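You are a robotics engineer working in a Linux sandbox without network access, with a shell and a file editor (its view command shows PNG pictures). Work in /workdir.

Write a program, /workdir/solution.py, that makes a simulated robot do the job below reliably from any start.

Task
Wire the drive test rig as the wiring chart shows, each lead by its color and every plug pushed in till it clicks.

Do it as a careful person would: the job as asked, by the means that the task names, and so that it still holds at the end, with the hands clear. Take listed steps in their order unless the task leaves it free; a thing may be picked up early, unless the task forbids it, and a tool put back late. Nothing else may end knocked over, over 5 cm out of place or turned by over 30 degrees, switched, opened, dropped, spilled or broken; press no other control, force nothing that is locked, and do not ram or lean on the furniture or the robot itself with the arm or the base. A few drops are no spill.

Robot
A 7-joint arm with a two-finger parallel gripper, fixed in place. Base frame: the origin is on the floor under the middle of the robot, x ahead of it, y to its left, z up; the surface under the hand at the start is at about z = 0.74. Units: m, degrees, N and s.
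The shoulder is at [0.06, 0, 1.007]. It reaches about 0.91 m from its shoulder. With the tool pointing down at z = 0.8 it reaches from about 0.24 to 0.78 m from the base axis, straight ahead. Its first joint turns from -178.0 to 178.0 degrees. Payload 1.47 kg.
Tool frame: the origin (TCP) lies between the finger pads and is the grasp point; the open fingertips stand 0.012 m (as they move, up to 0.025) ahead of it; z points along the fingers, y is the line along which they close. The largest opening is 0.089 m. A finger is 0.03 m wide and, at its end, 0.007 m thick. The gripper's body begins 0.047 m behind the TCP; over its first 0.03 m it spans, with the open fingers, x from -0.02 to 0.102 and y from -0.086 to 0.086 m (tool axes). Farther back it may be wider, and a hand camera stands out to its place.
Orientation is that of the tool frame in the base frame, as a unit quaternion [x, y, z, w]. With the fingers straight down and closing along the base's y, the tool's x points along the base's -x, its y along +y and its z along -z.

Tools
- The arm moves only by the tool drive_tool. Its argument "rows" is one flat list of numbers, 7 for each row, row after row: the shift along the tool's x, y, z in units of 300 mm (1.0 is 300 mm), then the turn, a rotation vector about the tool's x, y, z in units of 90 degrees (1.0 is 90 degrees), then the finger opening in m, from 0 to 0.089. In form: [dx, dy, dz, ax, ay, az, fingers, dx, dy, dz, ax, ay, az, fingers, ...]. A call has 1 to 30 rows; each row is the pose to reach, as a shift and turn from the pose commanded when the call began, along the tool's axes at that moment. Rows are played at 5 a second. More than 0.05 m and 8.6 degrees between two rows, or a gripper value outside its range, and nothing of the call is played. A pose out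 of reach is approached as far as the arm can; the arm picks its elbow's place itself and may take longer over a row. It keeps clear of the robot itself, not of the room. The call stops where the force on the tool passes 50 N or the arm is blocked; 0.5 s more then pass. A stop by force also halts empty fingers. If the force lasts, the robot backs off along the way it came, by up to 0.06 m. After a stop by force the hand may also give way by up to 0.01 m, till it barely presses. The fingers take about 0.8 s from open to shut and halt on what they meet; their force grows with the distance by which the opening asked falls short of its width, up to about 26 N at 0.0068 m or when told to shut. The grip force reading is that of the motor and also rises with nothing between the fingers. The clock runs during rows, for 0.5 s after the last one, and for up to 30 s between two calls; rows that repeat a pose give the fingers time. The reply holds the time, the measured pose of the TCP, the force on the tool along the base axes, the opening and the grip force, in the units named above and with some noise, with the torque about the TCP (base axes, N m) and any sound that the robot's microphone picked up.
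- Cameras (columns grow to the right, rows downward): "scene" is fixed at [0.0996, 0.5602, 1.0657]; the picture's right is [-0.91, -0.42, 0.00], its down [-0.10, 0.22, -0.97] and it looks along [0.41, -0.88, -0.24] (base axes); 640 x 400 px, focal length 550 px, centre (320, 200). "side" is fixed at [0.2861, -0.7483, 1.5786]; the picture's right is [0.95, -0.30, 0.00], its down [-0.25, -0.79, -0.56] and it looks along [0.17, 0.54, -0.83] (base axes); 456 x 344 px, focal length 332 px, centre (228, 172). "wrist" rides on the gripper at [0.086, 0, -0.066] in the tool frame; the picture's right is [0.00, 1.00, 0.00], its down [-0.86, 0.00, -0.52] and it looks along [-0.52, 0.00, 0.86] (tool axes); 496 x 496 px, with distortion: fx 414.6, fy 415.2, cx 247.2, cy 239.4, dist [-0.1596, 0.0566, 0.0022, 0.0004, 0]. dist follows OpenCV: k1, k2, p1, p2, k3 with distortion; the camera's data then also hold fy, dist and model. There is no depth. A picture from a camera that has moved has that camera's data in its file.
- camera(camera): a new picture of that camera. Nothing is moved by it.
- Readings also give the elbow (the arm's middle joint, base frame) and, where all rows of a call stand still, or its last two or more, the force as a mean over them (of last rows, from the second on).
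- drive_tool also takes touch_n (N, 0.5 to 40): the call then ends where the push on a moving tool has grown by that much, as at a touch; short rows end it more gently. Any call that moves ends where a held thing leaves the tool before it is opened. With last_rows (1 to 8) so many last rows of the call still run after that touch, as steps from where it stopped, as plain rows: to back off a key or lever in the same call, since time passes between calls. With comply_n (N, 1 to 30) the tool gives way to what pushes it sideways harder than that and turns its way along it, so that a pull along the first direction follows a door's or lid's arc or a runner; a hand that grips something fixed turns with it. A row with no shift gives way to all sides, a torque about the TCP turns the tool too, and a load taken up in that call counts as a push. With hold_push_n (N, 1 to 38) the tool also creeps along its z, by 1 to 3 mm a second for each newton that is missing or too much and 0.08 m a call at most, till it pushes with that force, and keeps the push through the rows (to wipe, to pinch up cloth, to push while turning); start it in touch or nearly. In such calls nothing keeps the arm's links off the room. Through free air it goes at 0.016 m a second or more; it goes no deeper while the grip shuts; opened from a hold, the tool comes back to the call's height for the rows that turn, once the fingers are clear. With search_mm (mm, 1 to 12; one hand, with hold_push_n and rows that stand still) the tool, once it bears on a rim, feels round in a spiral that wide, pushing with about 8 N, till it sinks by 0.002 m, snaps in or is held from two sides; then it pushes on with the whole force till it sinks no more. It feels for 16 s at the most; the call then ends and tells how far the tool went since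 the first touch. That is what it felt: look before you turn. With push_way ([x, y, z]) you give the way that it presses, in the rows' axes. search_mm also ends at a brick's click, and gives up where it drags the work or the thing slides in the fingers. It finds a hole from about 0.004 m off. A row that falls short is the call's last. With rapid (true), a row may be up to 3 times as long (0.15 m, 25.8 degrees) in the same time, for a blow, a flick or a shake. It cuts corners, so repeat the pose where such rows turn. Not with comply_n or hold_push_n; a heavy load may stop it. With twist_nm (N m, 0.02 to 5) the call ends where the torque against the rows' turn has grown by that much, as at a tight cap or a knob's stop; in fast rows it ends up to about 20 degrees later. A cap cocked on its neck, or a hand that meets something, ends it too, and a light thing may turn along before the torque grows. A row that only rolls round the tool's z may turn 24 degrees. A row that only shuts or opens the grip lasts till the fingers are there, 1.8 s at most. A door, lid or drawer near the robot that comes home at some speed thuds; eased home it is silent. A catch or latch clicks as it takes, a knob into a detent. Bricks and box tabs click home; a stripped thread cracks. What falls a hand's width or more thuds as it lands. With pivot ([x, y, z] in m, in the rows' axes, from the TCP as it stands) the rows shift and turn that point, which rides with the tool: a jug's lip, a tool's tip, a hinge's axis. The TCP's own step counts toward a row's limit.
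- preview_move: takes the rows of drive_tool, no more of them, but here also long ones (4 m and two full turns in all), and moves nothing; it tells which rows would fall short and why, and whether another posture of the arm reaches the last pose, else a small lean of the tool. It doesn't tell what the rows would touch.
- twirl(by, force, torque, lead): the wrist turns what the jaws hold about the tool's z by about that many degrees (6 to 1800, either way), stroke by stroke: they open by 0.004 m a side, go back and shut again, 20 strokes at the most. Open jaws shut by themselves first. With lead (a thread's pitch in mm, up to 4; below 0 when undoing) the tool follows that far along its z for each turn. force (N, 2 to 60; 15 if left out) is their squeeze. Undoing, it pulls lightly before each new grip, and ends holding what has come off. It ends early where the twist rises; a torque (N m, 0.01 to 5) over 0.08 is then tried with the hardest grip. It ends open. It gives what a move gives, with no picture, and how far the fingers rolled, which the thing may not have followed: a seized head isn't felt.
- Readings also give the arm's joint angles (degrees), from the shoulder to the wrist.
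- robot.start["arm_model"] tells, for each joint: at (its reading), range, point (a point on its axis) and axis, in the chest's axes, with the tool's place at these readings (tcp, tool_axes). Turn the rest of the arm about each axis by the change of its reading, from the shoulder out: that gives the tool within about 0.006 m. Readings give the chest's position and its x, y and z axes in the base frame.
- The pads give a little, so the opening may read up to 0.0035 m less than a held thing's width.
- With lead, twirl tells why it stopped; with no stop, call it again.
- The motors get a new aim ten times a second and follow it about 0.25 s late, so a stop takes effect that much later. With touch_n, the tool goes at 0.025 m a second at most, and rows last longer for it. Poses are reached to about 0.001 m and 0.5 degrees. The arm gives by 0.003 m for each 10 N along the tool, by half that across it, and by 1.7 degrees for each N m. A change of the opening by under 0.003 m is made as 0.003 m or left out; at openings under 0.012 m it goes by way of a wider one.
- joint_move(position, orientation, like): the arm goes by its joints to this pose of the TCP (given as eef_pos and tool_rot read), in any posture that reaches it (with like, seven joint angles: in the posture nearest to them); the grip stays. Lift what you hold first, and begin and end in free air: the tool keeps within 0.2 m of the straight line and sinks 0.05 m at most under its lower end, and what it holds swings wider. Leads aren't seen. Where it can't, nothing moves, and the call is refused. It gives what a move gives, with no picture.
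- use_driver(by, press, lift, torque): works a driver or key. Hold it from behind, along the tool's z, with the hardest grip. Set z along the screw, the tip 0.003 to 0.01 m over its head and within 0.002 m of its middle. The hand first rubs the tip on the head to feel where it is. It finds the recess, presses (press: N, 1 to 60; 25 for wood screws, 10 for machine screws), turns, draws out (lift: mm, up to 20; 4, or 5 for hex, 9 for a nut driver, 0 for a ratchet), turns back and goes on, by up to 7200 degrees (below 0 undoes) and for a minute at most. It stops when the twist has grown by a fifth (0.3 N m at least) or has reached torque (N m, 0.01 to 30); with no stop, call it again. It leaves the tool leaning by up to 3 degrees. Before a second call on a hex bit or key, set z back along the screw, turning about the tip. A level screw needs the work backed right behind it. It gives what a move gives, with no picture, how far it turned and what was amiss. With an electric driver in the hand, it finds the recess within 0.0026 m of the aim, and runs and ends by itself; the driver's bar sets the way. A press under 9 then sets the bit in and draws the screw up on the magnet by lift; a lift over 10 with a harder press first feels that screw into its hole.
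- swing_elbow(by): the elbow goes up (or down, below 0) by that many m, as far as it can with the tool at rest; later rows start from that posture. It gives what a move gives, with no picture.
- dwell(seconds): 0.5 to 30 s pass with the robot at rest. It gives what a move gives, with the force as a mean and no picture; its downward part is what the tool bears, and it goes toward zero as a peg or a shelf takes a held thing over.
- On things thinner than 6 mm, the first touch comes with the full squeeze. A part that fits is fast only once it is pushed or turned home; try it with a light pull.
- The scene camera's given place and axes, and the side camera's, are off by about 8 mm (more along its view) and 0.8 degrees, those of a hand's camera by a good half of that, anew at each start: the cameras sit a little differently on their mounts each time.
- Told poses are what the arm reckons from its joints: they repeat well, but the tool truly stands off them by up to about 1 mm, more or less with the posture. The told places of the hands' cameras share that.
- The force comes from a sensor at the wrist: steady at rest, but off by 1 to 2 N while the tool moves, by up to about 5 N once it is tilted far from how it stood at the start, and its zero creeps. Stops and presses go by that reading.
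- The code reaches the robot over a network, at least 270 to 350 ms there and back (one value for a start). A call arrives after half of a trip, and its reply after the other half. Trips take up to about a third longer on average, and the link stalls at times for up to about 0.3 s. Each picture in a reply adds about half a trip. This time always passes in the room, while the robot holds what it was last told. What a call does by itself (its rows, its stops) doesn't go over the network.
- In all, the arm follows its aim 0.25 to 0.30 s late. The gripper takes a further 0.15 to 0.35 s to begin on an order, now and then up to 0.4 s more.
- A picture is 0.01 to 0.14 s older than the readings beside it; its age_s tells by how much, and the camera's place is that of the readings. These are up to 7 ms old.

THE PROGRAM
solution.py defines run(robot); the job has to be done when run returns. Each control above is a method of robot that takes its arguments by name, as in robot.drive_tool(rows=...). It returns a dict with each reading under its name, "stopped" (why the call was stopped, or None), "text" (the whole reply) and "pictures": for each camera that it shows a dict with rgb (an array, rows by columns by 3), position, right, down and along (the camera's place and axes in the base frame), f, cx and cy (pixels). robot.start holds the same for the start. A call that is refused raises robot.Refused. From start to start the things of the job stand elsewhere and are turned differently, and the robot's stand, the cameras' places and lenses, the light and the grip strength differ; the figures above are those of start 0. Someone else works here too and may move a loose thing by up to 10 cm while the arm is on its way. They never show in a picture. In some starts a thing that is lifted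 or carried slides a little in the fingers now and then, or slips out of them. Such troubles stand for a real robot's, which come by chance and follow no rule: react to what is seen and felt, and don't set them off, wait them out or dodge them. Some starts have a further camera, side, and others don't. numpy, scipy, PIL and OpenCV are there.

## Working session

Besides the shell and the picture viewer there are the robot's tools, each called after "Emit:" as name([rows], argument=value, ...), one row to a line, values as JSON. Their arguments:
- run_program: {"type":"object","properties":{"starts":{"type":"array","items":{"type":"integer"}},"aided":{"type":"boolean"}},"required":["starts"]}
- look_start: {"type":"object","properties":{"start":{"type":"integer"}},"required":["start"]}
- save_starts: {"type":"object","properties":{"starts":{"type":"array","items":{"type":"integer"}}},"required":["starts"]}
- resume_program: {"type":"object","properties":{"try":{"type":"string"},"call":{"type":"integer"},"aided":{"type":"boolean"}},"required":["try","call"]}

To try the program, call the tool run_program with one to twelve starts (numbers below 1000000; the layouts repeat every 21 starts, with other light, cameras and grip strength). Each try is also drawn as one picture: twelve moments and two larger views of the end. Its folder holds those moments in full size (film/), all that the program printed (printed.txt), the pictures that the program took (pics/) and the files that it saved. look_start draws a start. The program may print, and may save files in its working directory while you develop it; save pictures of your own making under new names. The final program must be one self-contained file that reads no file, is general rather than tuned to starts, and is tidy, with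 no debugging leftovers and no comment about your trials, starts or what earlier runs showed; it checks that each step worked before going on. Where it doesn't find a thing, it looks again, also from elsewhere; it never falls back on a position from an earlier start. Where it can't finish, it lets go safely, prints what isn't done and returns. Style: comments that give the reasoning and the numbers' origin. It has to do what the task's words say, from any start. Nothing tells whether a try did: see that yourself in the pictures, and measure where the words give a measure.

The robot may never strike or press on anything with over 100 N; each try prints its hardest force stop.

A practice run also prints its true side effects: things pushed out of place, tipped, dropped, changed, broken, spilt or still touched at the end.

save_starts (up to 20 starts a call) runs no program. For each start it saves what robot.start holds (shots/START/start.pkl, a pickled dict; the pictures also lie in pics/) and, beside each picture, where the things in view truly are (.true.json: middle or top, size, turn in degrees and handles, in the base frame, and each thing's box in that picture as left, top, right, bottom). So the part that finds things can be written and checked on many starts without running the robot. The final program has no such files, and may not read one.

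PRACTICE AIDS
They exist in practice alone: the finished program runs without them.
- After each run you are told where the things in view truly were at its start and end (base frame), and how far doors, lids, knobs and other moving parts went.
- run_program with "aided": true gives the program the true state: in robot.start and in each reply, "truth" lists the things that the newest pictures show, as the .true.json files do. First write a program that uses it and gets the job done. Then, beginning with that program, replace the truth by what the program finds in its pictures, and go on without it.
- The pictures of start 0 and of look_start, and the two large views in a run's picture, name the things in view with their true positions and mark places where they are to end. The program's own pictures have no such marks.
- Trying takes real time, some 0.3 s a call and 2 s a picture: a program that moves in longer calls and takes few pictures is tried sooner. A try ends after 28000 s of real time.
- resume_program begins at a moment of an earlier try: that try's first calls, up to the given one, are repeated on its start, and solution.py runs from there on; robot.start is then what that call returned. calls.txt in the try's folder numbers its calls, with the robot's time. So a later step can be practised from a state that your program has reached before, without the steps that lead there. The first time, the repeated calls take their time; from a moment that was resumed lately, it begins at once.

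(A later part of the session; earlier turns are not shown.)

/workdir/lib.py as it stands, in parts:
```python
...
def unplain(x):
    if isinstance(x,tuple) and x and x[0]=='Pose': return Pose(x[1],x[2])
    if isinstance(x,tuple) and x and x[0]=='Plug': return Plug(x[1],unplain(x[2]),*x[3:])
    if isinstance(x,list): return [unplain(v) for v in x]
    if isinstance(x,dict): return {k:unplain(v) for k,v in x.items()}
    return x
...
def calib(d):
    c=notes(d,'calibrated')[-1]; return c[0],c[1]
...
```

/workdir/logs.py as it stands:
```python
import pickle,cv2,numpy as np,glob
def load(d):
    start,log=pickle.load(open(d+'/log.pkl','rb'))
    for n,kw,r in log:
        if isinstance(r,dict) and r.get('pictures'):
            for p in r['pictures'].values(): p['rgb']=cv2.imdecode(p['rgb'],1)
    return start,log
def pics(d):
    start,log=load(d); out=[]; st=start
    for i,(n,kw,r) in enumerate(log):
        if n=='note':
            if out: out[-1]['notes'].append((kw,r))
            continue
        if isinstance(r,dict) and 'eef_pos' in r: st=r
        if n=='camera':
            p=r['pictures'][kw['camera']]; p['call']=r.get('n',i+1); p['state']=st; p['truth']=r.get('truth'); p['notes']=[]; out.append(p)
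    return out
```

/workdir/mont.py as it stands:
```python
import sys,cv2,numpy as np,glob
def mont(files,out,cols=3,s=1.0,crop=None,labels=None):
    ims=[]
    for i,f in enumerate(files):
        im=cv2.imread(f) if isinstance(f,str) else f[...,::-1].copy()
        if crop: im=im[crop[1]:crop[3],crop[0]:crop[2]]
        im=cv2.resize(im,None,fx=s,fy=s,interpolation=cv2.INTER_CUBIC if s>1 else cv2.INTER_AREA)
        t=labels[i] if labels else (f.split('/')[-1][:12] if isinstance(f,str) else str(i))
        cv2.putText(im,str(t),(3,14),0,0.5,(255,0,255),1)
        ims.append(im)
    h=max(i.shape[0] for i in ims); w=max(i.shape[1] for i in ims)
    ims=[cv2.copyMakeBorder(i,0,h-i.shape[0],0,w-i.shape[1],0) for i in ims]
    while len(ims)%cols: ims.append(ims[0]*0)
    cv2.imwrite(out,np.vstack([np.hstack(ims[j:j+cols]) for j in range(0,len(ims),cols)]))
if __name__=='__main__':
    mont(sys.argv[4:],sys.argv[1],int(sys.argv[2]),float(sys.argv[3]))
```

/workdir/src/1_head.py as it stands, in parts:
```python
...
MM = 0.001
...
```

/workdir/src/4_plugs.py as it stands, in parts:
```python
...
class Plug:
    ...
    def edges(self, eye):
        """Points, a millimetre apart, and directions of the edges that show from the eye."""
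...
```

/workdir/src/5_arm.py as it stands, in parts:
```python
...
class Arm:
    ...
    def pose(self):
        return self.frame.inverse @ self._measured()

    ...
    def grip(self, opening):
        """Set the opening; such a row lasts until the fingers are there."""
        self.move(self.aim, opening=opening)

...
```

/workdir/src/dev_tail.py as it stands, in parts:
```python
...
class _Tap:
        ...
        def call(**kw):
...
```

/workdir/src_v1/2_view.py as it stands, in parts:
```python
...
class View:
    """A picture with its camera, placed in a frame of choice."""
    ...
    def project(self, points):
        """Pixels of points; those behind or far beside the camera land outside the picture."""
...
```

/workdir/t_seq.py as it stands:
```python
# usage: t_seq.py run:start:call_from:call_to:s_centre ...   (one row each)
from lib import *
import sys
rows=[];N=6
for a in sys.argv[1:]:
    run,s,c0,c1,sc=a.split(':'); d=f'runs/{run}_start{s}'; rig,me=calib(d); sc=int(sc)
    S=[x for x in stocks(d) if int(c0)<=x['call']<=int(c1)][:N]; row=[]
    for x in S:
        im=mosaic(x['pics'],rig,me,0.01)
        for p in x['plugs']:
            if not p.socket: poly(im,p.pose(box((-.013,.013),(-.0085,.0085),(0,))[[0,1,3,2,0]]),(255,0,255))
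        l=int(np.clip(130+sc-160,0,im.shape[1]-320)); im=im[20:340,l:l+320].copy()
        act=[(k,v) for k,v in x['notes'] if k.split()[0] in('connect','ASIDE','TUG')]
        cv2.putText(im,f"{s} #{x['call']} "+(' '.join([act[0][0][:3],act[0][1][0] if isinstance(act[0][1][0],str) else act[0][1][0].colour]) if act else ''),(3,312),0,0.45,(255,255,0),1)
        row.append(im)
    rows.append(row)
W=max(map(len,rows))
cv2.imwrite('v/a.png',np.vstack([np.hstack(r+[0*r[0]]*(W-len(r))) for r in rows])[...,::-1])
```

View /workdir/v/a.png

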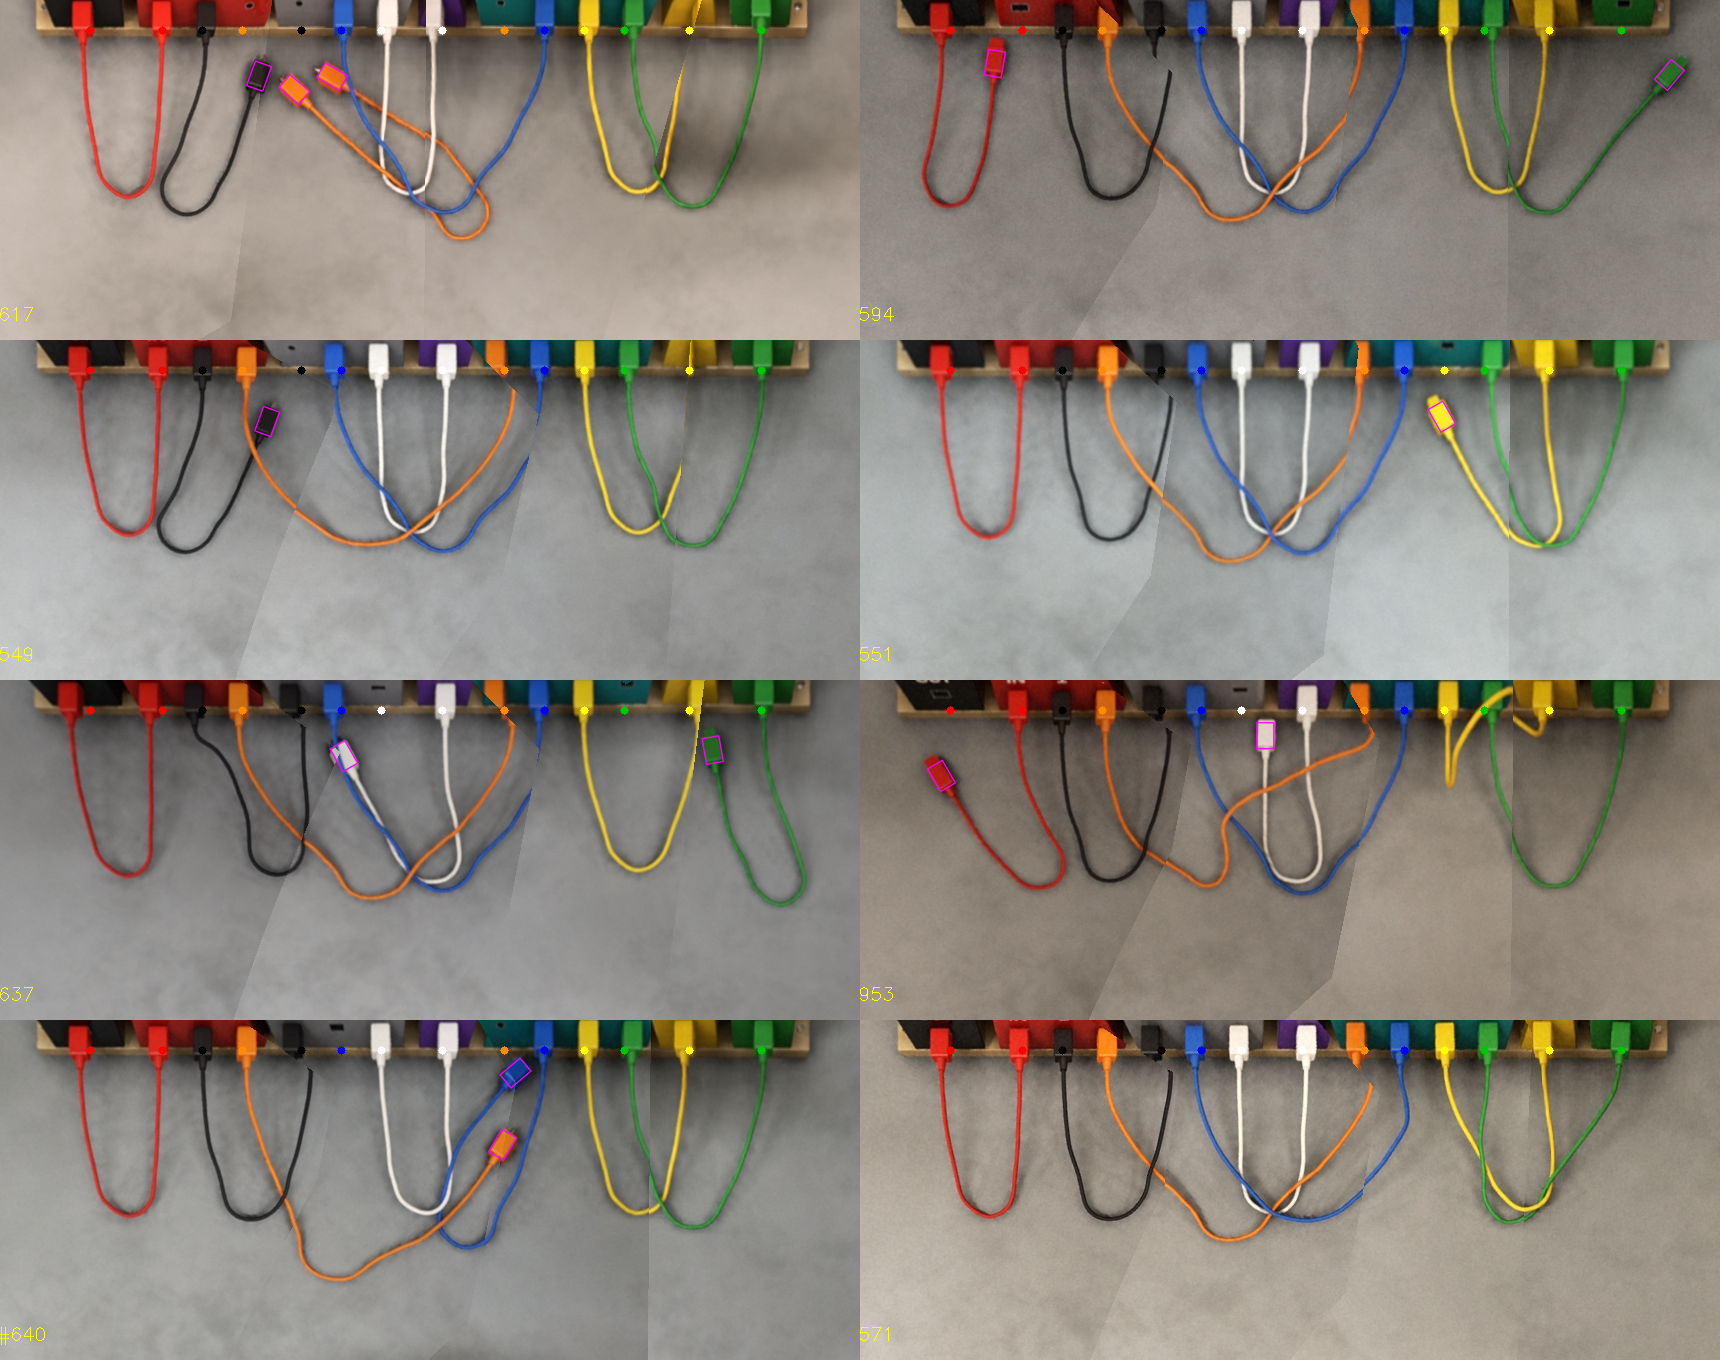

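```bash
cd /workdir && cat runs/012_start9/loud.txt | cut -c1-130 | awk '{k=$2" "$3" "$4; if (k!=p || $2!="BLOCKED") print; p=k}'; grep -n -E "^(take|held|mouth|connect|SLID|BLOCKED)" runs/012_start9/log.txt | sed -e 's/  */ /g' | cut -c1-210 | head -60
```

```text
#147 SLID [ 0.002  -0.0028 -0.0016 -0.     -0.1769 -0.    ]
#180 SLID [-0.0011 -0.0023  0.0029  0.     -8.4014  0.    ]
#185 BLOCKED POWER HUB IN 0 0
#216 TROUBLE the plug did not go in
#282 BLOCKED BATTERY OUT 0 0
#312 TROUBLE the plug did not go in
#345 BLOCKED BATTERY OUT 0 0
#371 TROUBLE the plug did not go in
#404 BLOCKED BATTERY OUT 0 0
#430 TROUBLE the plug did not go in
#448 OUT POWER HUB 1 0.35503444 []
#448 MISSING black
#458 SLID [ 0.0025 -0.0026  0.0017  0.     -6.43   -0.    ]
#463 BLOCKED BATTERY OUT 0 0
#499 TROUBLE the plug did not go in
#517 MISSING black
#548 MISSING black
#551 TROUBLE there was no room for the fingers
#565 MISSING black
#568 TROUBLE there was no room for the fingers
#582 MISSING black
#585 TROUBLE there was no room for the fingers
#599 MISSING black
#602 TROUBLE there was no room for the fingers
#616 MISSING black
#619 TROUBLE there was no room for the fingers
#633 MISSING black
#665 MISSING black
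#675 TROUBLE the lead caught on something
#698 TROUBLE the plug was no longer where it had been seen
#712 MISSING black
#745 MISSING black
#745 ASIDE green<[ -77.4 -602.1    6.5] y-10.0 p-0.0 r0.0>0.86 <[-120.  -612.1    6.5] y-2.3 p-0.0 r0.0>
#770 TROUBLE no posture takes the plug to its place
#784 TROUBLE no posture takes the plug to its place
#804 TROUBLE no posture takes the plug to its place
#818 MISSING black
#850 MISSING black
#882 MISSING black
#931 BLOCKED MOTOR DRIVER B 0 0
49:connect POWER HUB 2 orange<[ -71.1 -215.7 6.5] y10.0 p0.0 r0.0>0.91
54:take orange<[ -71.4 -214.8 6.7] y8.0 p-0.0 r0.3>0.94 0.5127672 [-0.0001 0.0009 0.0002 0.2781 0.0234 -2.0156] 0.000 [0. 0. 0.]
59:held orange<[ -70.2 -216.6 5.5] y8.0 p-3.7 r0.0>0.00 0.42556724 [ 0.001 -0.0024 -0.0014 0. 3.7465 -0. ] <[ -76.2 -215. 27.4] y8.0 p-0.2 r-0.0> <[-4.7 0. 20.5] y0.0 p0.2 r-0.0>
63:held orange<[ -47. -154.4 42.6] y-0.0 p-2.7 r0.5>0.00 0.43943995 [ 0.0004 -0.0021 -0.0004 -0. 2.7116 0. ] <[ -52.2 -152.5 63.5] y-0.0 p-0.2 r0.5> <[-4.7 0. 20.5] y0.0 p0.2 r-0.0>
64:mouth [ 0. 0.97 -2.31]
95:connect MOTOR DRIVER PWR orange<[ -66. -260.7 6.5] y-10.0 p-0.0 r0.0>0.92
100:take orange<[ -67. -259.6 6.8] y-15.9 p0.1 r-0.2>0.90 0.51845735 [-0.0012 0.0008 0.0003 -0.2005 -0.0868 -5.8545] 0.000 [0. 0. 0.]
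105:held orange<[ -66. -262.2 5.6] y-15.6 p-4.0 r0.0>0.00 0.43656835 [ 0.002 -0.0024 -0.0014 0. 3.968 -0. ] <[ -72.3 -257.9 27.8] y-15.6 p-0.1 r-0.1> <[-5.1 0. 20.8] y0.0 p0.1 r-0.1>
109:held orange<[ -47.8 -415.8 42.1] y0.2 p-2.8 r-0.0>0.00 0.42364955 [ 0.0008 -0.0017 -0.0001 0. 2.8125 -0. ] <[ -53.7 -414.2 63. ] y0.2 p-0.1 r-0.1> <[-5.1 0. 20.8] y0.0 p0.1 r-0.1>
110:mouth [ 0. 1.04 -1.17]
144:connect CONTROLLER PWR black<[-101.4 -127. 6.5] y20.0 p0.0 r0.0>0.87
149:take black<[-100.9 -125.7 6.2] y17.1 p-0.4 r0.6>0.84 0.58357924 [ 0.0009 0.0011 -0.0003 0.6287 0.3519 -2.9102] 0.000 [0. 0. 0.]
154:held black<[ -99.8 -128.3 6.9] y17.1 p-3.1 r0.0>0.00 0.38094518 [ 0.0003 -0.0024 0.0006 0. 3.1059 -0. ] <[-106.4 -127.9 27.7] y17.1 p0.0 r0.0> <[-5.8 0. 21.4] y-0.0 p0.0 r0.0>
158:held black<[ -48.2 -214.1 42.7] y0.2 p-3.2 r0.2>0.00 0.43246612 [ 0.0006 -0.0027 0.0003 0. 3.1567 0. ] <[ -54.6 -211.6 63.8] y0.2 p0.0 r0.2> <[-5.8 0. 21.4] y-0.0 p0.0 r0.0>
159:mouth [ 0. 1.78 -0.14]
192:connect POWER HUB 1 black<[-109.2 -82. 6.5] y60.0 p0.0 r0.0>0.85
197:take black<[-108.6 -81.2 6.2] y56.0 p-1.0 r0.3>0.82 0.5848828 [ 0.001 -0.0002 -0.0003 0.3226 0.9448 -3.9695] 0.000 [0. 0. 0.]
202:held black<[-108. -81. 5.7] y55.9 p-3.5 r0.0>0.00 0.36325774 [ 0.0006 -0.0005 -0.0003 -0. 3.5141 0. ] <[-111.6 -85.5 27.4] y55.9 p0.2 r-0.0> <[-5.2 0. 21.3] y-0.0 p-0.2 r-0.0>
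206:held black<[ -46.5 -115. 40.7] y0.1 p0.1 r-0.1>0.00 0.45193982 [ 0.002 -0.0028 -0.0016 -0. -0.1769 -0. ] <[ -53.5 -112.2 63.7] y0.1 p0.2 r-0.1> <[-5.2 0. 21.3] y-0.0 p-0.2 r-0.0>
207:mouth [ 0. 0.5 -2.15]
208:SLID [ 0.002 -0.0028 -0.0016 -0. -0.1769 -0. ]
244:connect POWER HUB IN red<[-88.2 -18.5 6.5] y-10.0 p-0.0 r0.0>0.93
249:take red<[-89.1 -17.7 6.1] y-7.9 p-1.6 r0.2>0.94 0.5095488 [-0.0011 0.0007 -0.0004 0.199 1.5922 2.1031] 0.000 [0. 0. 0.]
254:held red<[-89. -20.4 5.1] y-8.0 p-1.5 r0.0>0.00 0.44489777 [ 0.0002 -0.0022 -0.0014 -0. 1.4509 0. ] <[-93.4 -17.5 27.3] y-8.0 p-0.4 r-0.1> <[-4.5 0. 20.7] y0.0 p0.4 r-0.1>
258:held red<[-46.8 -75. 45. ] y-0.2 p8.4 r0.1>0.00 0.3668654 [-0.0011 -0.0023 0.0029 0. -8.4014 0. ] <[-50.4 -72.6 62.9] y-0.2 p-0.3 r0.0> <[-4.5 0. 20.7] y0.0 p0.4 r-0.1>
259:mouth [ 0. 0.35 -2.3 ]
260:SLID [-0.0011 -0.0023 0.0029 0. -8.4014 0. ]
269:BLOCKED POWER HUB IN 0 0
278:BLOCKED POWER HUB IN 0 2.500
287:BLOCKED POWER HUB IN 0 -2.500
298:BLOCKED POWER HUB IN 0 5
307:BLOCKED POWER HUB IN 0 -5
316:BLOCKED POWER HUB IN 2 0
325:BLOCKED POWER HUB IN -2 0
350:connect POWER HUB IN red<[-68.1 -73.4 6.5] y-10.0 p-0.0 r0.0>0.92
355:take red<[-70.8 -74.2 6.2] y-12.6 p-1.6 r0.4>0.92 0.51132435 [-0.0026 -0.0013 -0.0003 0.4417 1.6249 -2.6234] 0.000 [0. 0. 0.]
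360:held red<[-70.4 -77. 5.2] y-12.7 p-0.9 r0.0>0.00 0.4364906 [ 0.0006 -0.0027 -0.0011 0. 1.095 -0. ] <[-75.4 -73.1 26.7] y-12.7 p-0.0 r-0.1> <[-5.1 0. 20.3] y-0.0 p-0.2 r-0.1>
364:held red<[-46.4 -74.4 41.7] y-0.1 p-2.3 r0.1>0.00 0.4050336 [ 0.0006 -0.0024 -0.0007 -0. 2.5604 0. ] <[-52.1 -72.1 62.7] y-0.1 p0.0 r0.0> <[-5.1 0. 20.3] y-0.0 p-0.2 r-0.1>
365:mouth [ 0. 0.4 -2.22]
398:connect BATTERY OUT red<[-70.2 28.1 6.5] y40.0 p0.0 r0.0>0.91
403:take red<[-70.7 27.6 6.4] y37.1 p-2.0 r0.2>0.91 0.50057375 [-0.0007 -0. -0.0001 0.2275 2.0124 -2.8553] 0.000 [0. 0. 0.]
408:held red<[-68.8 26.3 5.4] y37.1 p-4.4 r-0.0>0.00 0.45357186 [ 0.0004 -0.0021 -0.0012 0. 4.423 0. ] <[-75. 24.3 28.1] y37.1 p0.2 r0.2> <[-5.8 -0.1 21.4] y0.0 p-0.2 r0.2>
412:held red<[-45.8 -2. 44.8] y0.1 p6.5 r0.2>0.00 0.4155766 [ 0.0013 -0.0024 0.0019 -0. -6.7318 0. ] <[-52.8 0.3 64.4] y0.1 p0.5 r0.3> <[-5.8 -0.1 21.4] y0.0 p-0.2 r0.2>
413:mouth [ 0. -0.45 -2.85]
424:BLOCKED BATTERY OUT 0 0
431:BLOCKED BATTERY OUT 0 2.500
442:BLOCKED BATTERY OUT 0 -2.500
451:BLOCKED BATTERY OUT 0 5
460:BLOCKED BATTERY OUT 0 -5
467:BLOCKED BATTERY OUT 2 0
478:BLOCKED BATTERY OUT -2 0
502:connect BATTERY OUT red<[-67.2 20.7 6.5] y30.0 p0.0 r0.0>0.89
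507:take red<[-67.9 19.9 6.2] y34.5 p-1.8 r-0.4>0.89 0.50741595 [-0.001 -0.0004 -0.0003 -0.4981 1.8237 4.4943] 0.000 [0. 0. 0.]
512:held red<[-64.9 18.8 4.4] y34.8 p-1.6 r0.1>0.00 0.45070577 [ 0.0017 -0.0019 -0.0021 -0. 1.6382 -0. ] <[-71.4 16.6 27.2] y34.8 p-0.2 r-0.1> <[-4.8 0.1 20.7] y0.0 p0.2 r-0.2>
516:held red<[-45.1 -2. 41.9] y0.2 p-3.1 r-0.1>0.00 0.43988094 [ 0.0017 -0.0022 -0.0003 -0. 3.1109 -0. ] <[-51.7 0.2 62.8] y0.2 p-0.2 r-0.2> <[-4.8 0.1 20.7] y0.0 p0.2 r-0.2>
517:mouth [ 0. -0.47 -3.15]
526:BLOCKED BATTERY OUT 0 0
533:BLOCKED BATTERY OUT 0 2.500
540:BLOCKED BATTERY OUT 0 -2.500
547:BLOCKED BATTERY OUT 0 5
```

```bash
cd /workdir && cat > t_stat.py <<'EOF'
from lib import *
import sys
for d in sorted(sum([glob.glob(f'runs/{a}*') for a in sys.argv[1:]],[])):
    start,log=pickle.load(open(d+'/log.pkl','rb'))
    N=[(k,unplain(r)) for n,k,r in log if n=='note']
    c=[r for k,r in N if k=='calibrated'][-1]
    print(d,'me',(c[1][:3]/MM).round(1),c[1][3:].round(2),c[2],'z',round(c[0].at[2]/MM,1))
    H=np.array([r[2] for k,r in N if k=='held']); M=np.array([r[0] for k,r in N if k=='mouth' and r[0] is not None])
    print('   held med',np.median(H[:,:3],0)/MM,np.median(H[:,4]).round(1),'mouth med',np.median(M,0),'sd',M.std(0),len(M))
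    # force sideways at last push before snap
    F=[]; 
    for i,(k,r) in enumerate(N):
        if k=='push' and r[3] and 'snap' in str(r[3]): F.append(np.r_[r[1],r[2]])
    F=np.array(F); print('   at snap miss',np.median(F[:,:3],0),'F',np.median(F[:,3:],0),'Fy',F[:,4].round(1),'Fz',F[:,5].round(1))
EOF
python3 t_stat.py 012; sed -n 413,480p runs/012_start9/log.txt | grep -v "#" | sed -e 's/  */ /g' | cut -c1-150
```

```text
runs/012_start0 me [-5.8 -2.2  7.3] [0.07 0.09 0.48] [3 4 4 4 4 4] z 740.3
   held med [ 0.916 -0.366 -0.183] 3.0 mouth med [0.    0.288 0.065] sd [0.    0.421 0.313] 11
   at snap miss [-0.771  0.234  0.073] F [13.565 -3.632 -4.29 ] Fy [ 2.5  1.1 -0.1 -3.6 -0.6 -4.2 -2.4 -5.1 -5.5 -6.9 -5.7] Fz [-5.2 -1.9 -4.4 -6.4 -4.6 -3.8 -4.3 -6.5 -4.3 -3.4 -3.9]
runs/012_start1 me [ 2.4 -2.   4.6] [-0.44  0.01 -0.48] [3 5 5 4 5 3] z 739.6
   held med [ 0.557  2.082 -0.061] 3.0 mouth med [0.    0.286 0.059] sd [0.    0.262 0.378] 12
   at snap miss [0.015 0.048 0.175] F [ 9.538  0.436 -3.305] Fy [ 0.4  0.4  0.2  1.5  1.3  0.1  1.4  3.6  2.8 -0.3 -0.6 -0.6] Fz [-3.5 -3.7 -3.1 -2.9 -2.7 -3.  -3.5 -5.1 -3.  -4.2 -4.3 -1.4]
runs/012_start12 me [ 0.7 -3.9 -1.1] [-0.41  0.08  0.25] [4 6 4 4 4 4] z 739.4
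   held med [ 0.69   0.135 -0.24 ] 3.0 mouth med [ 0.   -0.   -0.17] sd [0.    0.263 0.157] 12
   at snap miss [-0.505 -0.033  0.198] F [10.86   0.528 -3.37 ] Fy [ 2.3  0.3  1.2  1.2  0.   0.8  2.3  4.9 -2.6 -0.9 -0.8 -3.4] Fz [-3.3 -2.4 -3.4 -4.2 -1.6 -3.5 -0.8 -1.9 -5.9 -4.9 -4.1 -2.3]
runs/012_start3 me [-1.3 -0.8  4.2] [-0.1  -0.05 -0.12] [3 4 4 4 4 5] z 739.7
   held med [ 1.075 -0.113 -0.05 ] 2.4 mouth med [0.    0.323 0.181] sd [0.    0.18  0.167] 13
   at snap miss [-0.555 -0.251  0.301] F [10.962  1.429 -4.17 ] Fy [ 1.4  1.9  3.1  0.1  3.5  0.6  3.8  5.9  5.3 -0.3 -0.3 -2.6 -0.8] Fz [-4.2 -4.5 -4.8 -0.8 -5.5 -4.2 -1.4 -3.3 -2.  -1.4 -4.  -4.3 -4.2]
runs/012_start4 me [ 5.   3.  -9.7] [ 0.07 -0.24 -0.38] [5 5 4 4 4 3] z 739.4
   held med [ 0.68  -0.007 -0.124] 3.5 mouth med [ 0.     0.063 -0.575] sd [0.    0.219 0.367] 13
   at snap miss [ 0.32  -0.365 -0.082] F [10.034  0.613 -3.54 ] Fy [ 1.8 -0.6  2.   0.6  1.8  0.5  4.4  7.  -2.1  1.4 -0.2 -1.4 -3.2] Fz [-4.5 -3.  -3.  -3.5 -4.1 -2.6 -4.5 -7.5 -5.8 -3.5 -4.4 -1.9 -1.5]
runs/012_start5 me [-0.   0.1 -4.7] [-0.43 -0.23  0.29] [4 4 4 4 4 4] z 739.0
   held med [ 0.481  0.731 -0.243] 2.8 mouth med [ 0.     0.151 -0.501] sd [0.    0.26  0.439] 12
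   at snap miss [ 0.039 -0.438  0.258] F [10.577  2.069 -2.83 ] Fy [ 1.8  0.4  3.6  3.7  1.4  2.3  4.6  4.3  4.  -0.1  0.2 -1.2] Fz [-5.1 -0.7 -5.1 -3.7 -1.5 -1.5 -2.2 -4.1 -1.  -3.5 -1.3 -3.7]
runs/012_start8 me [2.6 4.6 6.7] [0.81 0.19 0.34] [4 4 4 3 4 2] z 739.8
   held med [ 0.955  0.355 -0.524] 3.2 mouth med [ 0.    -0.148  0.221] sd [0.    0.246 0.36 ] 14
   at snap miss [-1.244  0.194 -0.007] F [10.963  1.804 -3.82 ] Fy [ 6.4  6.2  1.7  1.9  4.1  0.9  4.8  4.8 -0.   3.7 -1.  -0.6 -0.1 -0.6] Fz [-3.2 -4.5 -4.8 -4.5 -5.  -3.7 -2.1 -2.1 -4.  -4.4 -1.4 -4.  -3.3 -3.4]
runs/012_start9 me [-0.9  0.6 -2.3] [-0.27  0.21  0.75] [4 6 4 4 4 4] z 741.6
   held med [ 1.114 -2.359 -0.723] 3.0 mouth med [ 0.     0.153 -1.395] sd [0.    0.674 1.118] 17
   at snap miss [ 0.74  -0.877  0.273] F [11.179  0.015 -3.535] Fy [ 0.2 -2.3 -0.9  0.6  4.1  0.3 -0.   0.5  0.1 -0.9 -3.7 -2.3] Fz [-3.3 -6.  -4.   1.3 -3.7 -2.9 -1.4 -1.4 -4.  -4.3 -4.8 -1.6]
mouth [ 0. -0.45 -2.85]
push -7.000 [ 9.52 -0.41 0.32] [4.87 1.01 0.58] None
push -4.500 [ 9.02 -0.51 0.12] [ 8.54 3.04 -0.81] None
push -2.000 [ 7.82 -0.31 0.22] [10.63 3.57 -0.99] None
push 0.500 [ 6.92 -0.52 0.22] [14.48 4.7 -3. ] None
BLOCKED BATTERY OUT 0 0
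push -7.000 [11.32 -0.9 0.32] [ 8.29 1.85 -0.69] None
push -4.500 [11.52 -1.5 0.32] [12.96 3.72 -2.48] None
BLOCKED BATTERY OUT 0 2.500
push -7.000 [10.02 -0.8 -1.78] [ 5.52 1.31 -2.62] None
push -4.500 [ 9.72 -0.8 -1.88] [10.62 4.67 -4.98] None
push -2.000 [ 7.62 -0.41 -1.58] [11.95 5.51 -5.49] None
push 0.500 [ 7.12 -0.41 -1.88] [14.46 6.12 -6.27] None
BLOCKED BATTERY OUT 0 -2.500
push -7.000 [11.42 -0.7 -0.78] [ 7.2 1.49 -1.41] None
push -4.500 [11.22 -1.9 -0.28] [11.7 2.2 -1.85] None
push -2.000 [11.12 -2.3 -0.18] [16.41 4.34 -2.8 ] None
BLOCKED BATTERY OUT 0 5
push -7.000 [11.32 -0.9 0.22] [ 6.49 1.41 -0.52] None
push -4.500 [11.32 -1.5 0.52] [11.06 2.49 -1.21] None
push -2.000 [11.22 -1.9 0.52] [16.03 4.47 -2.36] None
BLOCKED BATTERY OUT 0 -5
push -7.000 [11.53 -0.8 0.02] [ 7.24 2.15 -1.21] None
push -4.500 [11.43 -1.7 0.32] [12.35 2.93 -1.34] None
BLOCKED BATTERY OUT 2 0
push -7.000 [10.01 -1.5 0.22] [ 4.83 0.04 -0.18] None
push -4.500 [ 9.01 -1.81 0.32] [ 6.57 0.15 -0.24] None
push -2.000 [ 7.62 -2.11 0.12] [ 9.32 1.16 -0.82] None
push 0.500 [ 7.02 -2.31 0.02] [12.41 1.87 -1.39] None
BLOCKED BATTERY OUT -2 0
TROUBLE the plug did not go in
```

```bash
cd /workdir && python3 t_seq.py 012:9:515:700:330 012:9:690:860:520 012:12:0:200:330 012:12:190:440:330; grep -E "^(connect|ASIDE|TROUBLE|order)" runs/012_start12/log.txt | sed -e 's/  */ /g' | cut -c1-110 | head -30
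```

```text
order [black, white, blue, orange, red, yellow, green]
ASIDE orange<[ -69.3 -211.1 6.5] y-20.0 p-0.0 r0.0>0.90 <[-120. -241.1 6.5] y-20.0 p-0.0 r0.0>
order [black, white, blue, orange, red, yellow, green]
connect POWER HUB 1 black<[-117.9 -95.3 6.5] y-40.0 p-0.0 r0.0>0.90
order [black, white, blue, orange, red, yellow, green]
connect CONTROLLER PWR black<[-175.5 -172.3 6.5] y-90.0 p-0.0 r0.0>0.89
order [white, blue, orange, red, yellow, green]
connect GYRO OUT white<[-120. -354.5 6.5] y20.0 p0.0 r0.0>0.91
order [white, blue, orange, red, yellow, green]
connect CONTROLLER SENS white<[ -34.2 -274.5 6.5] y10.0 p0.0 r0.0>0.90
order [blue, orange, red, yellow, green]
connect MOTOR DRIVER DATA blue<[ -71.4 -462.4 6.5] y-30.0 p-0.0 r0.0>0.89
order [blue, orange, red, yellow, green]
connect CONTROLLER DATA blue<[ -23.7 -424.3 6.5] y-40.0 p-0.0 r0.0>0.80
TROUBLE there was no room for the fingers
order [blue, orange, red, yellow, green]
connect CONTROLLER DATA blue<[ -23.7 -424.8 6.5] y-40.0 p-0.0 r0.0>0.79
TROUBLE there was no room for the fingers
order [blue, orange, red, yellow, green]
connect CONTROLLER DATA blue<[ -24. -425.6 6.5] y-40.0 p-0.0 r0.0>0.80
TROUBLE there was no room for the fingers
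order [blue, orange, red, yellow, green]
connect CONTROLLER DATA blue<[ -23.7 -424.9 6.5] y-40.0 p-0.0 r0.0>0.81
TROUBLE there was no room for the fingers
order [blue, orange, red, yellow, green]
connect CONTROLLER DATA blue<[ -24.6 -424.7 6.5] y-40.0 p-0.0 r0.0>0.79
TROUBLE there was no room for the fingers
order [orange, red, yellow, green]
connect POWER HUB 2 orange<[ -50.7 -167.6 6.5] y-20.0 p-0.0 r0.0>0.94
order [orange, red, yellow, green]
```

View /workdir/v/a.png

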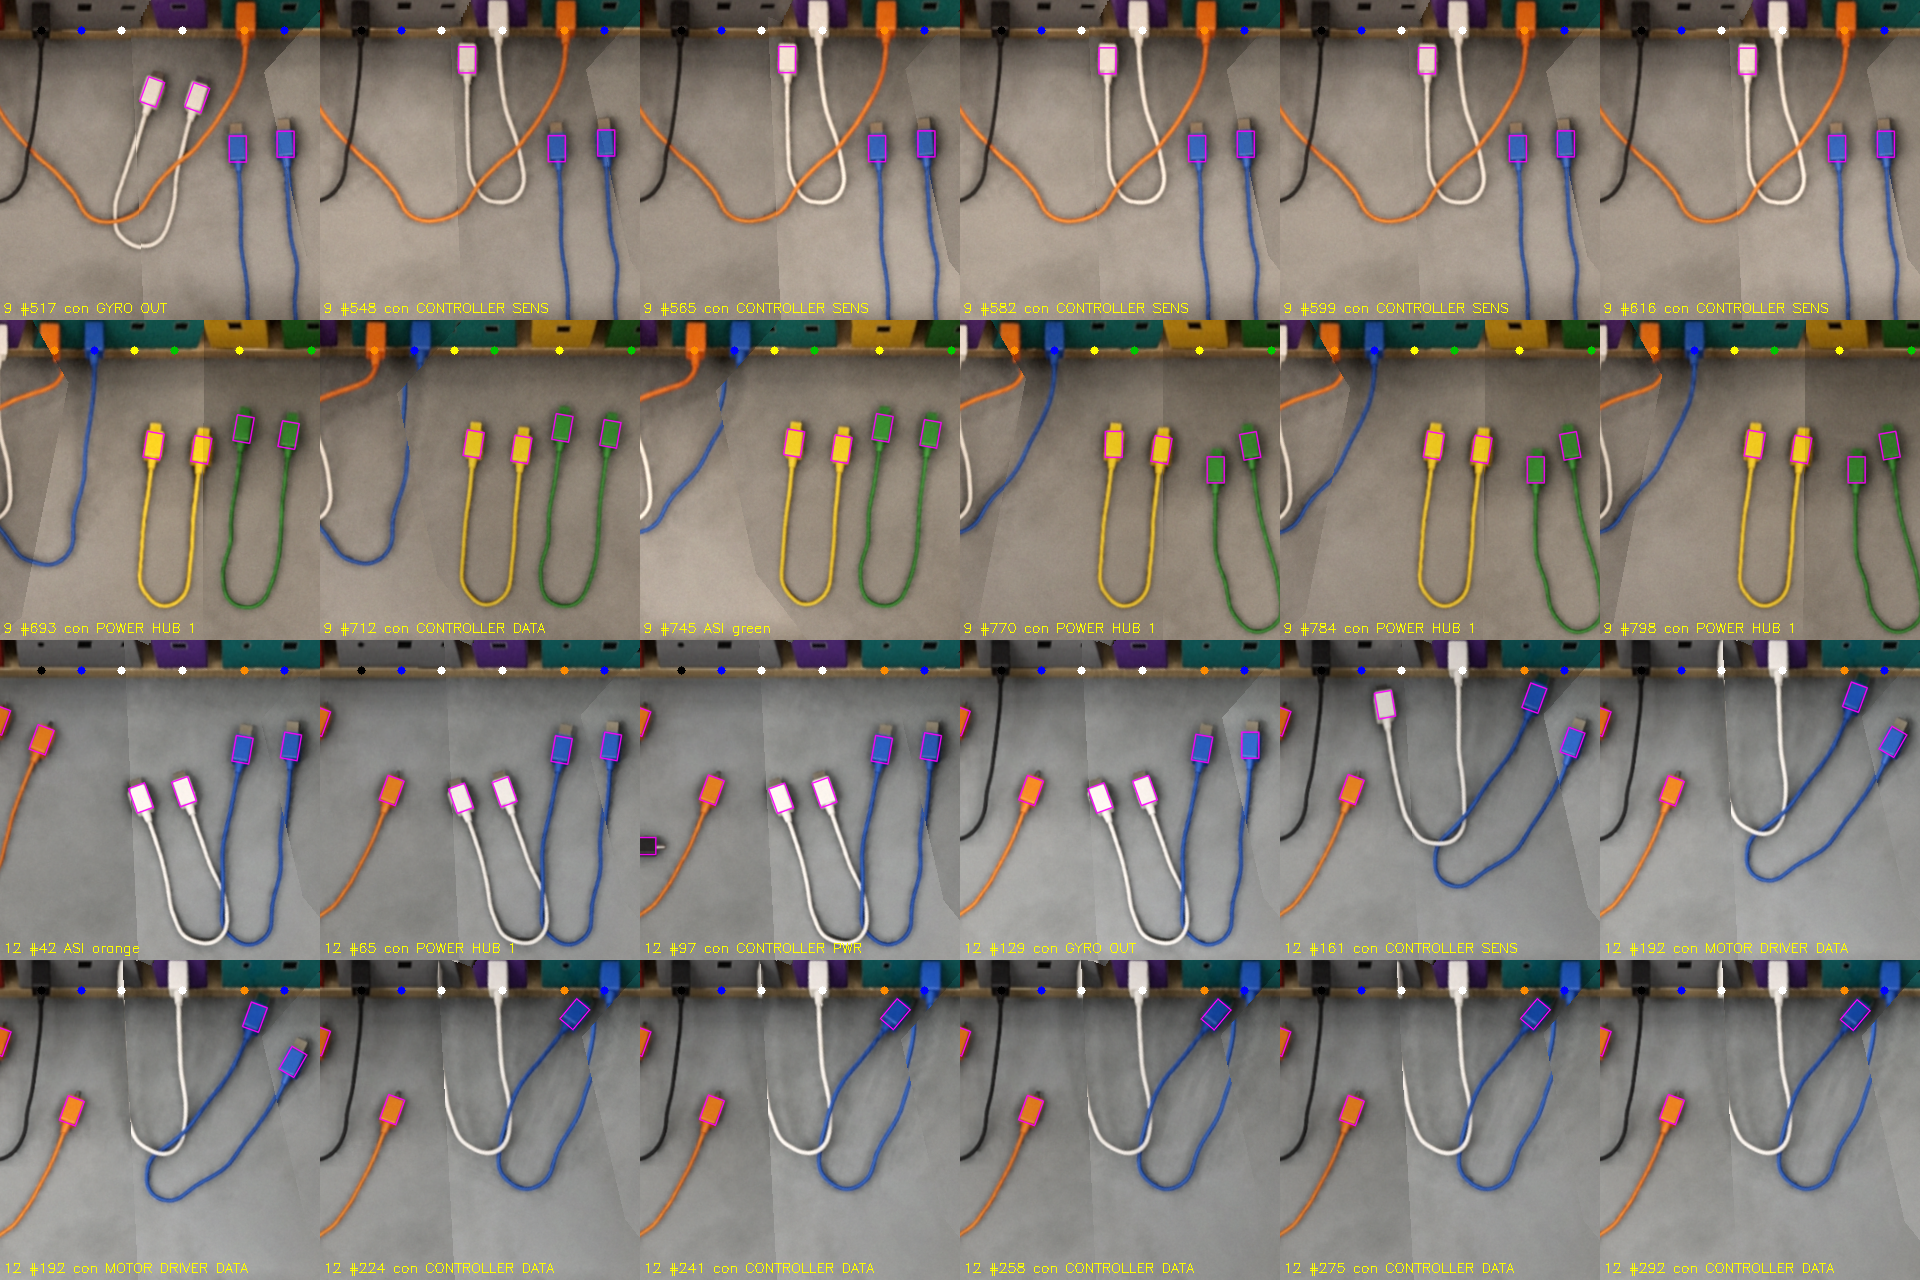

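```bash
cd /workdir && grep -B12 -m1 "TROUBLE the lead caught" runs/012_start12/log.txt | sed -e 's/  */ /g' | cut -c1-260; grep -B4 "TROUBLE the lead caught" runs/012_start12/log.txt runs/012_start9/log.txt | grep drive | sed -e 's/  */ /g' | cut -c1-260; python3 - <<'EOF'
from lib import *
for s in (12,9): print(_:=calib(f'runs/012_start{s}')[0].at,calib(f'runs/012_start{s}')[0].yaw)
EOF
grep -A60 -m1 "connect BATTERY OUT" runs/012_start5/log.txt | grep -v "#" | sed -e 's/  */ /g' | cut -c1-200; grep -B8 -A6 "BLOCKED MOTOR DRIVER B 0 0" runs/012_start9/log.txt | grep -v "#" | sed -e 's/  */ /g' | cut -c1-200
```

```text
connect MOTOR DRIVER PWR orange<[-111.9 -250.6 6.5] y-30.0 p-0.0 r0.0>0.90
swings 0 {1: inf, -1: 9.263} -1
 #342 preview_move every row is in reach
 #343 drive t=611.1 p=[0.4431, 0.1547, 0.8241] F=[-0.1, -0.5, -0.3] gap=0.0261 q=[-100, -6, 123, 140, 8, 38, -134] 
 #344 camera 
take orange<[-112.4 -251.4 6.8] y-36.1 p0.6 r-0.7>0.91 0.52929586 [-0. -0.0009 0.0003 -0.6849 -0.5212 -6.0873] 0.000 [0. 0. 0.]
 #345 drive t=613.4 p=[0.4436, 0.1549, 0.7853] F=[0.1, -0.4, -0.4] gap=0.0261 q=[-107, -14, 130, 140, 21, 32, -137] 
 #346 drive t=615.2 p=[0.4433, 0.155, 0.7667] F=[-0.2, -0.1, -0.1] gap=0.0261 q=[-110, -18, 134, 140, 26, 30, -141] 
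 #347 drive t=616.9 p=[0.4431, 0.155, 0.7667] F=[0.06, -0.25, -0.31] gap=0.0168 q=[-109, -18, 134, 140, 26, 30, -141] 
 #348 camera 
held orange<[-111.7 -251.7 6.6] y-36.0 p-3.4 r-0.1>0.00 0.45314747 [ 0.0007 -0.0001 -0.0003 0. 3.9024 0. ] <[-116.5 -248. 27.3] y-36.0 p-0.3 r0.1> <[-5.2 -0.1 20.5] y0.0 p-0.2 r0.2>
 #349 drive t=627.4 p=[0.5002, 0.0074, 0.825] F=[0.1, -0.2, -0.5] gap=0.0171 q=[-173, -7, 174, 134, 0, 38, -176] {'out of reach, approached as far as the arm can': 'row 23 (row 23: joint 1, 3, 7 at its end (1 is at the shoulder); short by 0.009 m and 2.0 degre
TROUBLE the lead caught on something
runs/012_start12/log.txt- #347 drive t=616.9 p=[0.4431, 0.155, 0.7667] F=[0.06, -0.25, -0.31] gap=0.0168 q=[-109, -18, 134, 140, 26, 30, -141] 
runs/012_start12/log.txt- #349 drive t=627.4 p=[0.5002, 0.0074, 0.825] F=[0.1, -0.2, -0.5] gap=0.0171 q=[-173, -7, 174, 134, 0, 38, -176] {'out of reach, approached as far as the arm can': 'row 23 (row 23: joint 1, 3, 7 at its end (1 is at the shoulder); short
runs/012_start12/log.txt- #373 drive t=671.0 p=[0.4608, -0.0011, 0.7672] F=[0.04, 0.06, 0.13] gap=0.0171 q=[-129, -16, 131, 142, 25, 29, -168] 
runs/012_start12/log.txt- #375 drive t=676.5 p=[0.4982, -0.0078, 0.8252] F=[0.0, 0.0, -0.5] gap=0.0168 q=[-175, -7, 174, 135, 0, 38, -175] {'out of reach, approached as far as the arm can': 'row 11 (row 11: joint 1, 3, 7 at its end (1 is at the shoulder); shor
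runs/012_start12/log.txt- #399 drive t=720.6 p=[0.4608, -0.0057, 0.7695] F=[-0.02, -0.14, 0.11] gap=0.0168 q=[-128, -16, 130, 142, 25, 30, -167] 
runs/012_start12/log.txt- #401 drive t=725.9 p=[0.4989, -0.0087, 0.8243] F=[0.0, 0.2, -0.4] gap=0.0168 q=[-175, -7, 174, 134, 1, 38, -175] {'out of reach, approached as far as the arm can': 'row 11 (row 11: joint 1, 3, 7 at its end (1 is at the shoulder); shor
runs/012_start12/log.txt- #425 drive t=768.9 p=[0.46, -0.0065, 0.7705] F=[0.23, -0.36, -0.19] gap=0.0168 q=[-127, -16, 129, 143, 25, 30, -166] 
runs/012_start12/log.txt- #427 drive t=774.2 p=[0.4987, -0.0082, 0.8249] F=[0.0, -0.1, -0.6] gap=0.0171 q=[-176, -7, 175, 134, 0, 38, -175] {'out of reach, approached as far as the arm can': 'row 11 (row 11: joint 1, 3, 7 at its end (1 is at the shoulder); sho
runs/012_start9/log.txt- #673 drive t=1235.7 p=[0.4641, 0.0189, 0.772] F=[0.43, -0.73, 0.02] gap=0.0173 q=[39, 12, -35, 142, 14, 28, 136] 
runs/012_start9/log.txt- #675 drive t=1244.9 p=[0.5012, 0.1385, 0.8262] F=[0.5, -3.6, -1.1] gap=0.0173 q=[77, 23, -61, 127, 28, 45, 175] stopped in row 20: the force on the tool changed by as much as was asked; the commanded po 
[0.559 0.403 0.739] 0.0391018829873728
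[0.562 0.4   0.742] -0.22395417418785005
connect BATTERY OUT red<[-108.9 4.3 6.5] y-10.0 p-0.0 r0.0>0.91
swings 0 {1: inf, -1: inf} -1
swings 8 {1: inf, -1: inf} -1
swings 15 {1: inf, -1: inf} -1
swings 20 {1: inf, -1: 15.630} -1
take red<[-110. 5.4 6.3] y-7.7 p-1.2 r0.2>0.91 0.4891225 [-0.0013 0.001 -0.0002 0.1696 1.1975 2.344 ] 0.000 [0. 0. 0.]
held red<[-108.6 5.9 6.2] y-7.6 p-1.5 r-0.1>0.00 0.37089166 [ 0.0012 0.0008 -0.0001 0. 1.4712 0. ] <[-123.8 7.2 30.1] y-7.6 p-20.0 r-0.2> <[-5.1 0. 27.2] y0.0 p20.0 r-0.1>
held red<[-48.5 0.7 43.6] y-0.1 p0.5 r-0.1>0.00 0.40852013 [-0.0008 0.0004 0.0016 0. -0.676 -0. ] <[-61.7 0.3 65.9] y-0.1 p-19.8 r-0.2> <[-5.1 0. 27.2] y0.0 p20.0 r-0.1>
mouth [ 0. 0.03 -0.86]
push -7.000 [ 9.25 -0.29 0.53] [4.22 0.46 0.63] None
push -4.500 [ 9.15 -0.49 0.43] [ 8.6 3.96 -1.44] None
push -2.000 [ 8.95 -0.49 0.43] [13.12 6.71 -2.71] None
BLOCKED BATTERY OUT 0 0
push -7.000 [11.05 -1.38 0.53] [ 6.79 2.12 -0.83] None
push -4.500 [10.65 -2.08 1.03] [ 9.81 2.76 -1.58] None
push -2.000 [10.65 -2.58 0.73] [13.48 3.51 -2.54] None
BLOCKED BATTERY OUT 0 2.500
push -7.000 [10.45 -0.69 0.13] [ 4.97 1.21 -0.98] None
push -4.500 [10.45 -1.49 0.53] [10.45 3.96 -2.76] None
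push -2.000 [10.45 -1.59 0.43] [13.88 5.51 -3.82] None
BLOCKED BATTERY OUT 0 -2.500
push -7.000 [10.55 -0.58 0.53] [ 5.11 1.83 -0.27] None
push -4.500 [10.55 -1.58 0.53] [ 9.77 3.18 -1.17] None
push -2.000 [10.45 -2.09 0.63] [12.42 3.72 -1.95] None
BLOCKED BATTERY OUT 0 5
push -7.000 [10.55 -0.78 0.53] [ 4.75 1.59 -0.4 ] None
push -4.500 [10.45 -1.29 0.93] [ 7.75 2.1 -1.23] None
push -7.000 [9.59 0.96 1.25] [ 5.56 -0.4 -1.36] None
push -4.500 [9.49 1.06 2.05] [10.01 -0.59 -2.7 ] None
push -2.000 [9.39 1.16 2.15] [13.56 -0.31 -3.65] None
BLOCKED MOTOR DRIVER B 0 0
push -7.000 [9.9 0.27 0.85] [ 6.02 -0.02 -1.28] None
push -4.500 [ 8.3 -0.44 2.85] [ 5.79 -1.47 0.49] None
```

```bash
cd /workdir && cat > t_h2.py <<'EOF'
# usage: t_h2.py run start call...  : held pictures with nominal (yellow) and fitted (cyan) outlines
from lib import *
import sys
ims=[]
for a in sys.argv[1:]:
    run,s,cs=a.split(':'); d=f'runs/{run}_start{s}'; rig,me=calib(d); P=[p for p in pics(d) if p['notes'] and p['notes'][0][0]=='held']
    for c in map(int,cs.split(',')):
        p=min(P,key=lambda p:abs(p['call']-c)); seen,fit,step,tool,grip=unplain(p['notes'][0][1])
        v=View(p,rig,me); k=3; im=cv2.resize(v.rgb,None,fx=k,fy=k,interpolation=cv2.INTER_CUBIC); im=np.clip(255*(im/255.)**0.7,0,255).astype(np.uint8)
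        raw=im.copy()
        pts,_=seen.edges(v.pose.at)
        for u in (v.project(seen.pose(pts))+0.5)*k-0.5: cv2.circle(im,tuple(np.rint(u).astype(int)),1,(0,255,255),-1)
        u=(v.project(tool@grip(np.zeros(3)) if 0 else (tool@grip).at)*k).astype(int)
        im=im[u[1]-220:u[1]+230,u[0]-160:u[0]+160].copy()
        cv2.putText(im,f"{s} #{p['call']} {fit:.2f} {(step[:3]/MM).round(1)} {step[4]:.0f}",(3,15),0,0.45,(255,255,0),1); ims.append(im)
ims+=[0*ims[0]]*(-len(ims)%6)
cv2.imwrite('v/a.png',np.vstack([np.hstack(ims[i:i+6]) for i in range(0,len(ims),6)])[...,::-1])
EOF
python3 t_h2.py 012:9:147,178,180,275,277,340,458 012:4:273,271 012:5:365,495,493
```

```text
(no output)
```

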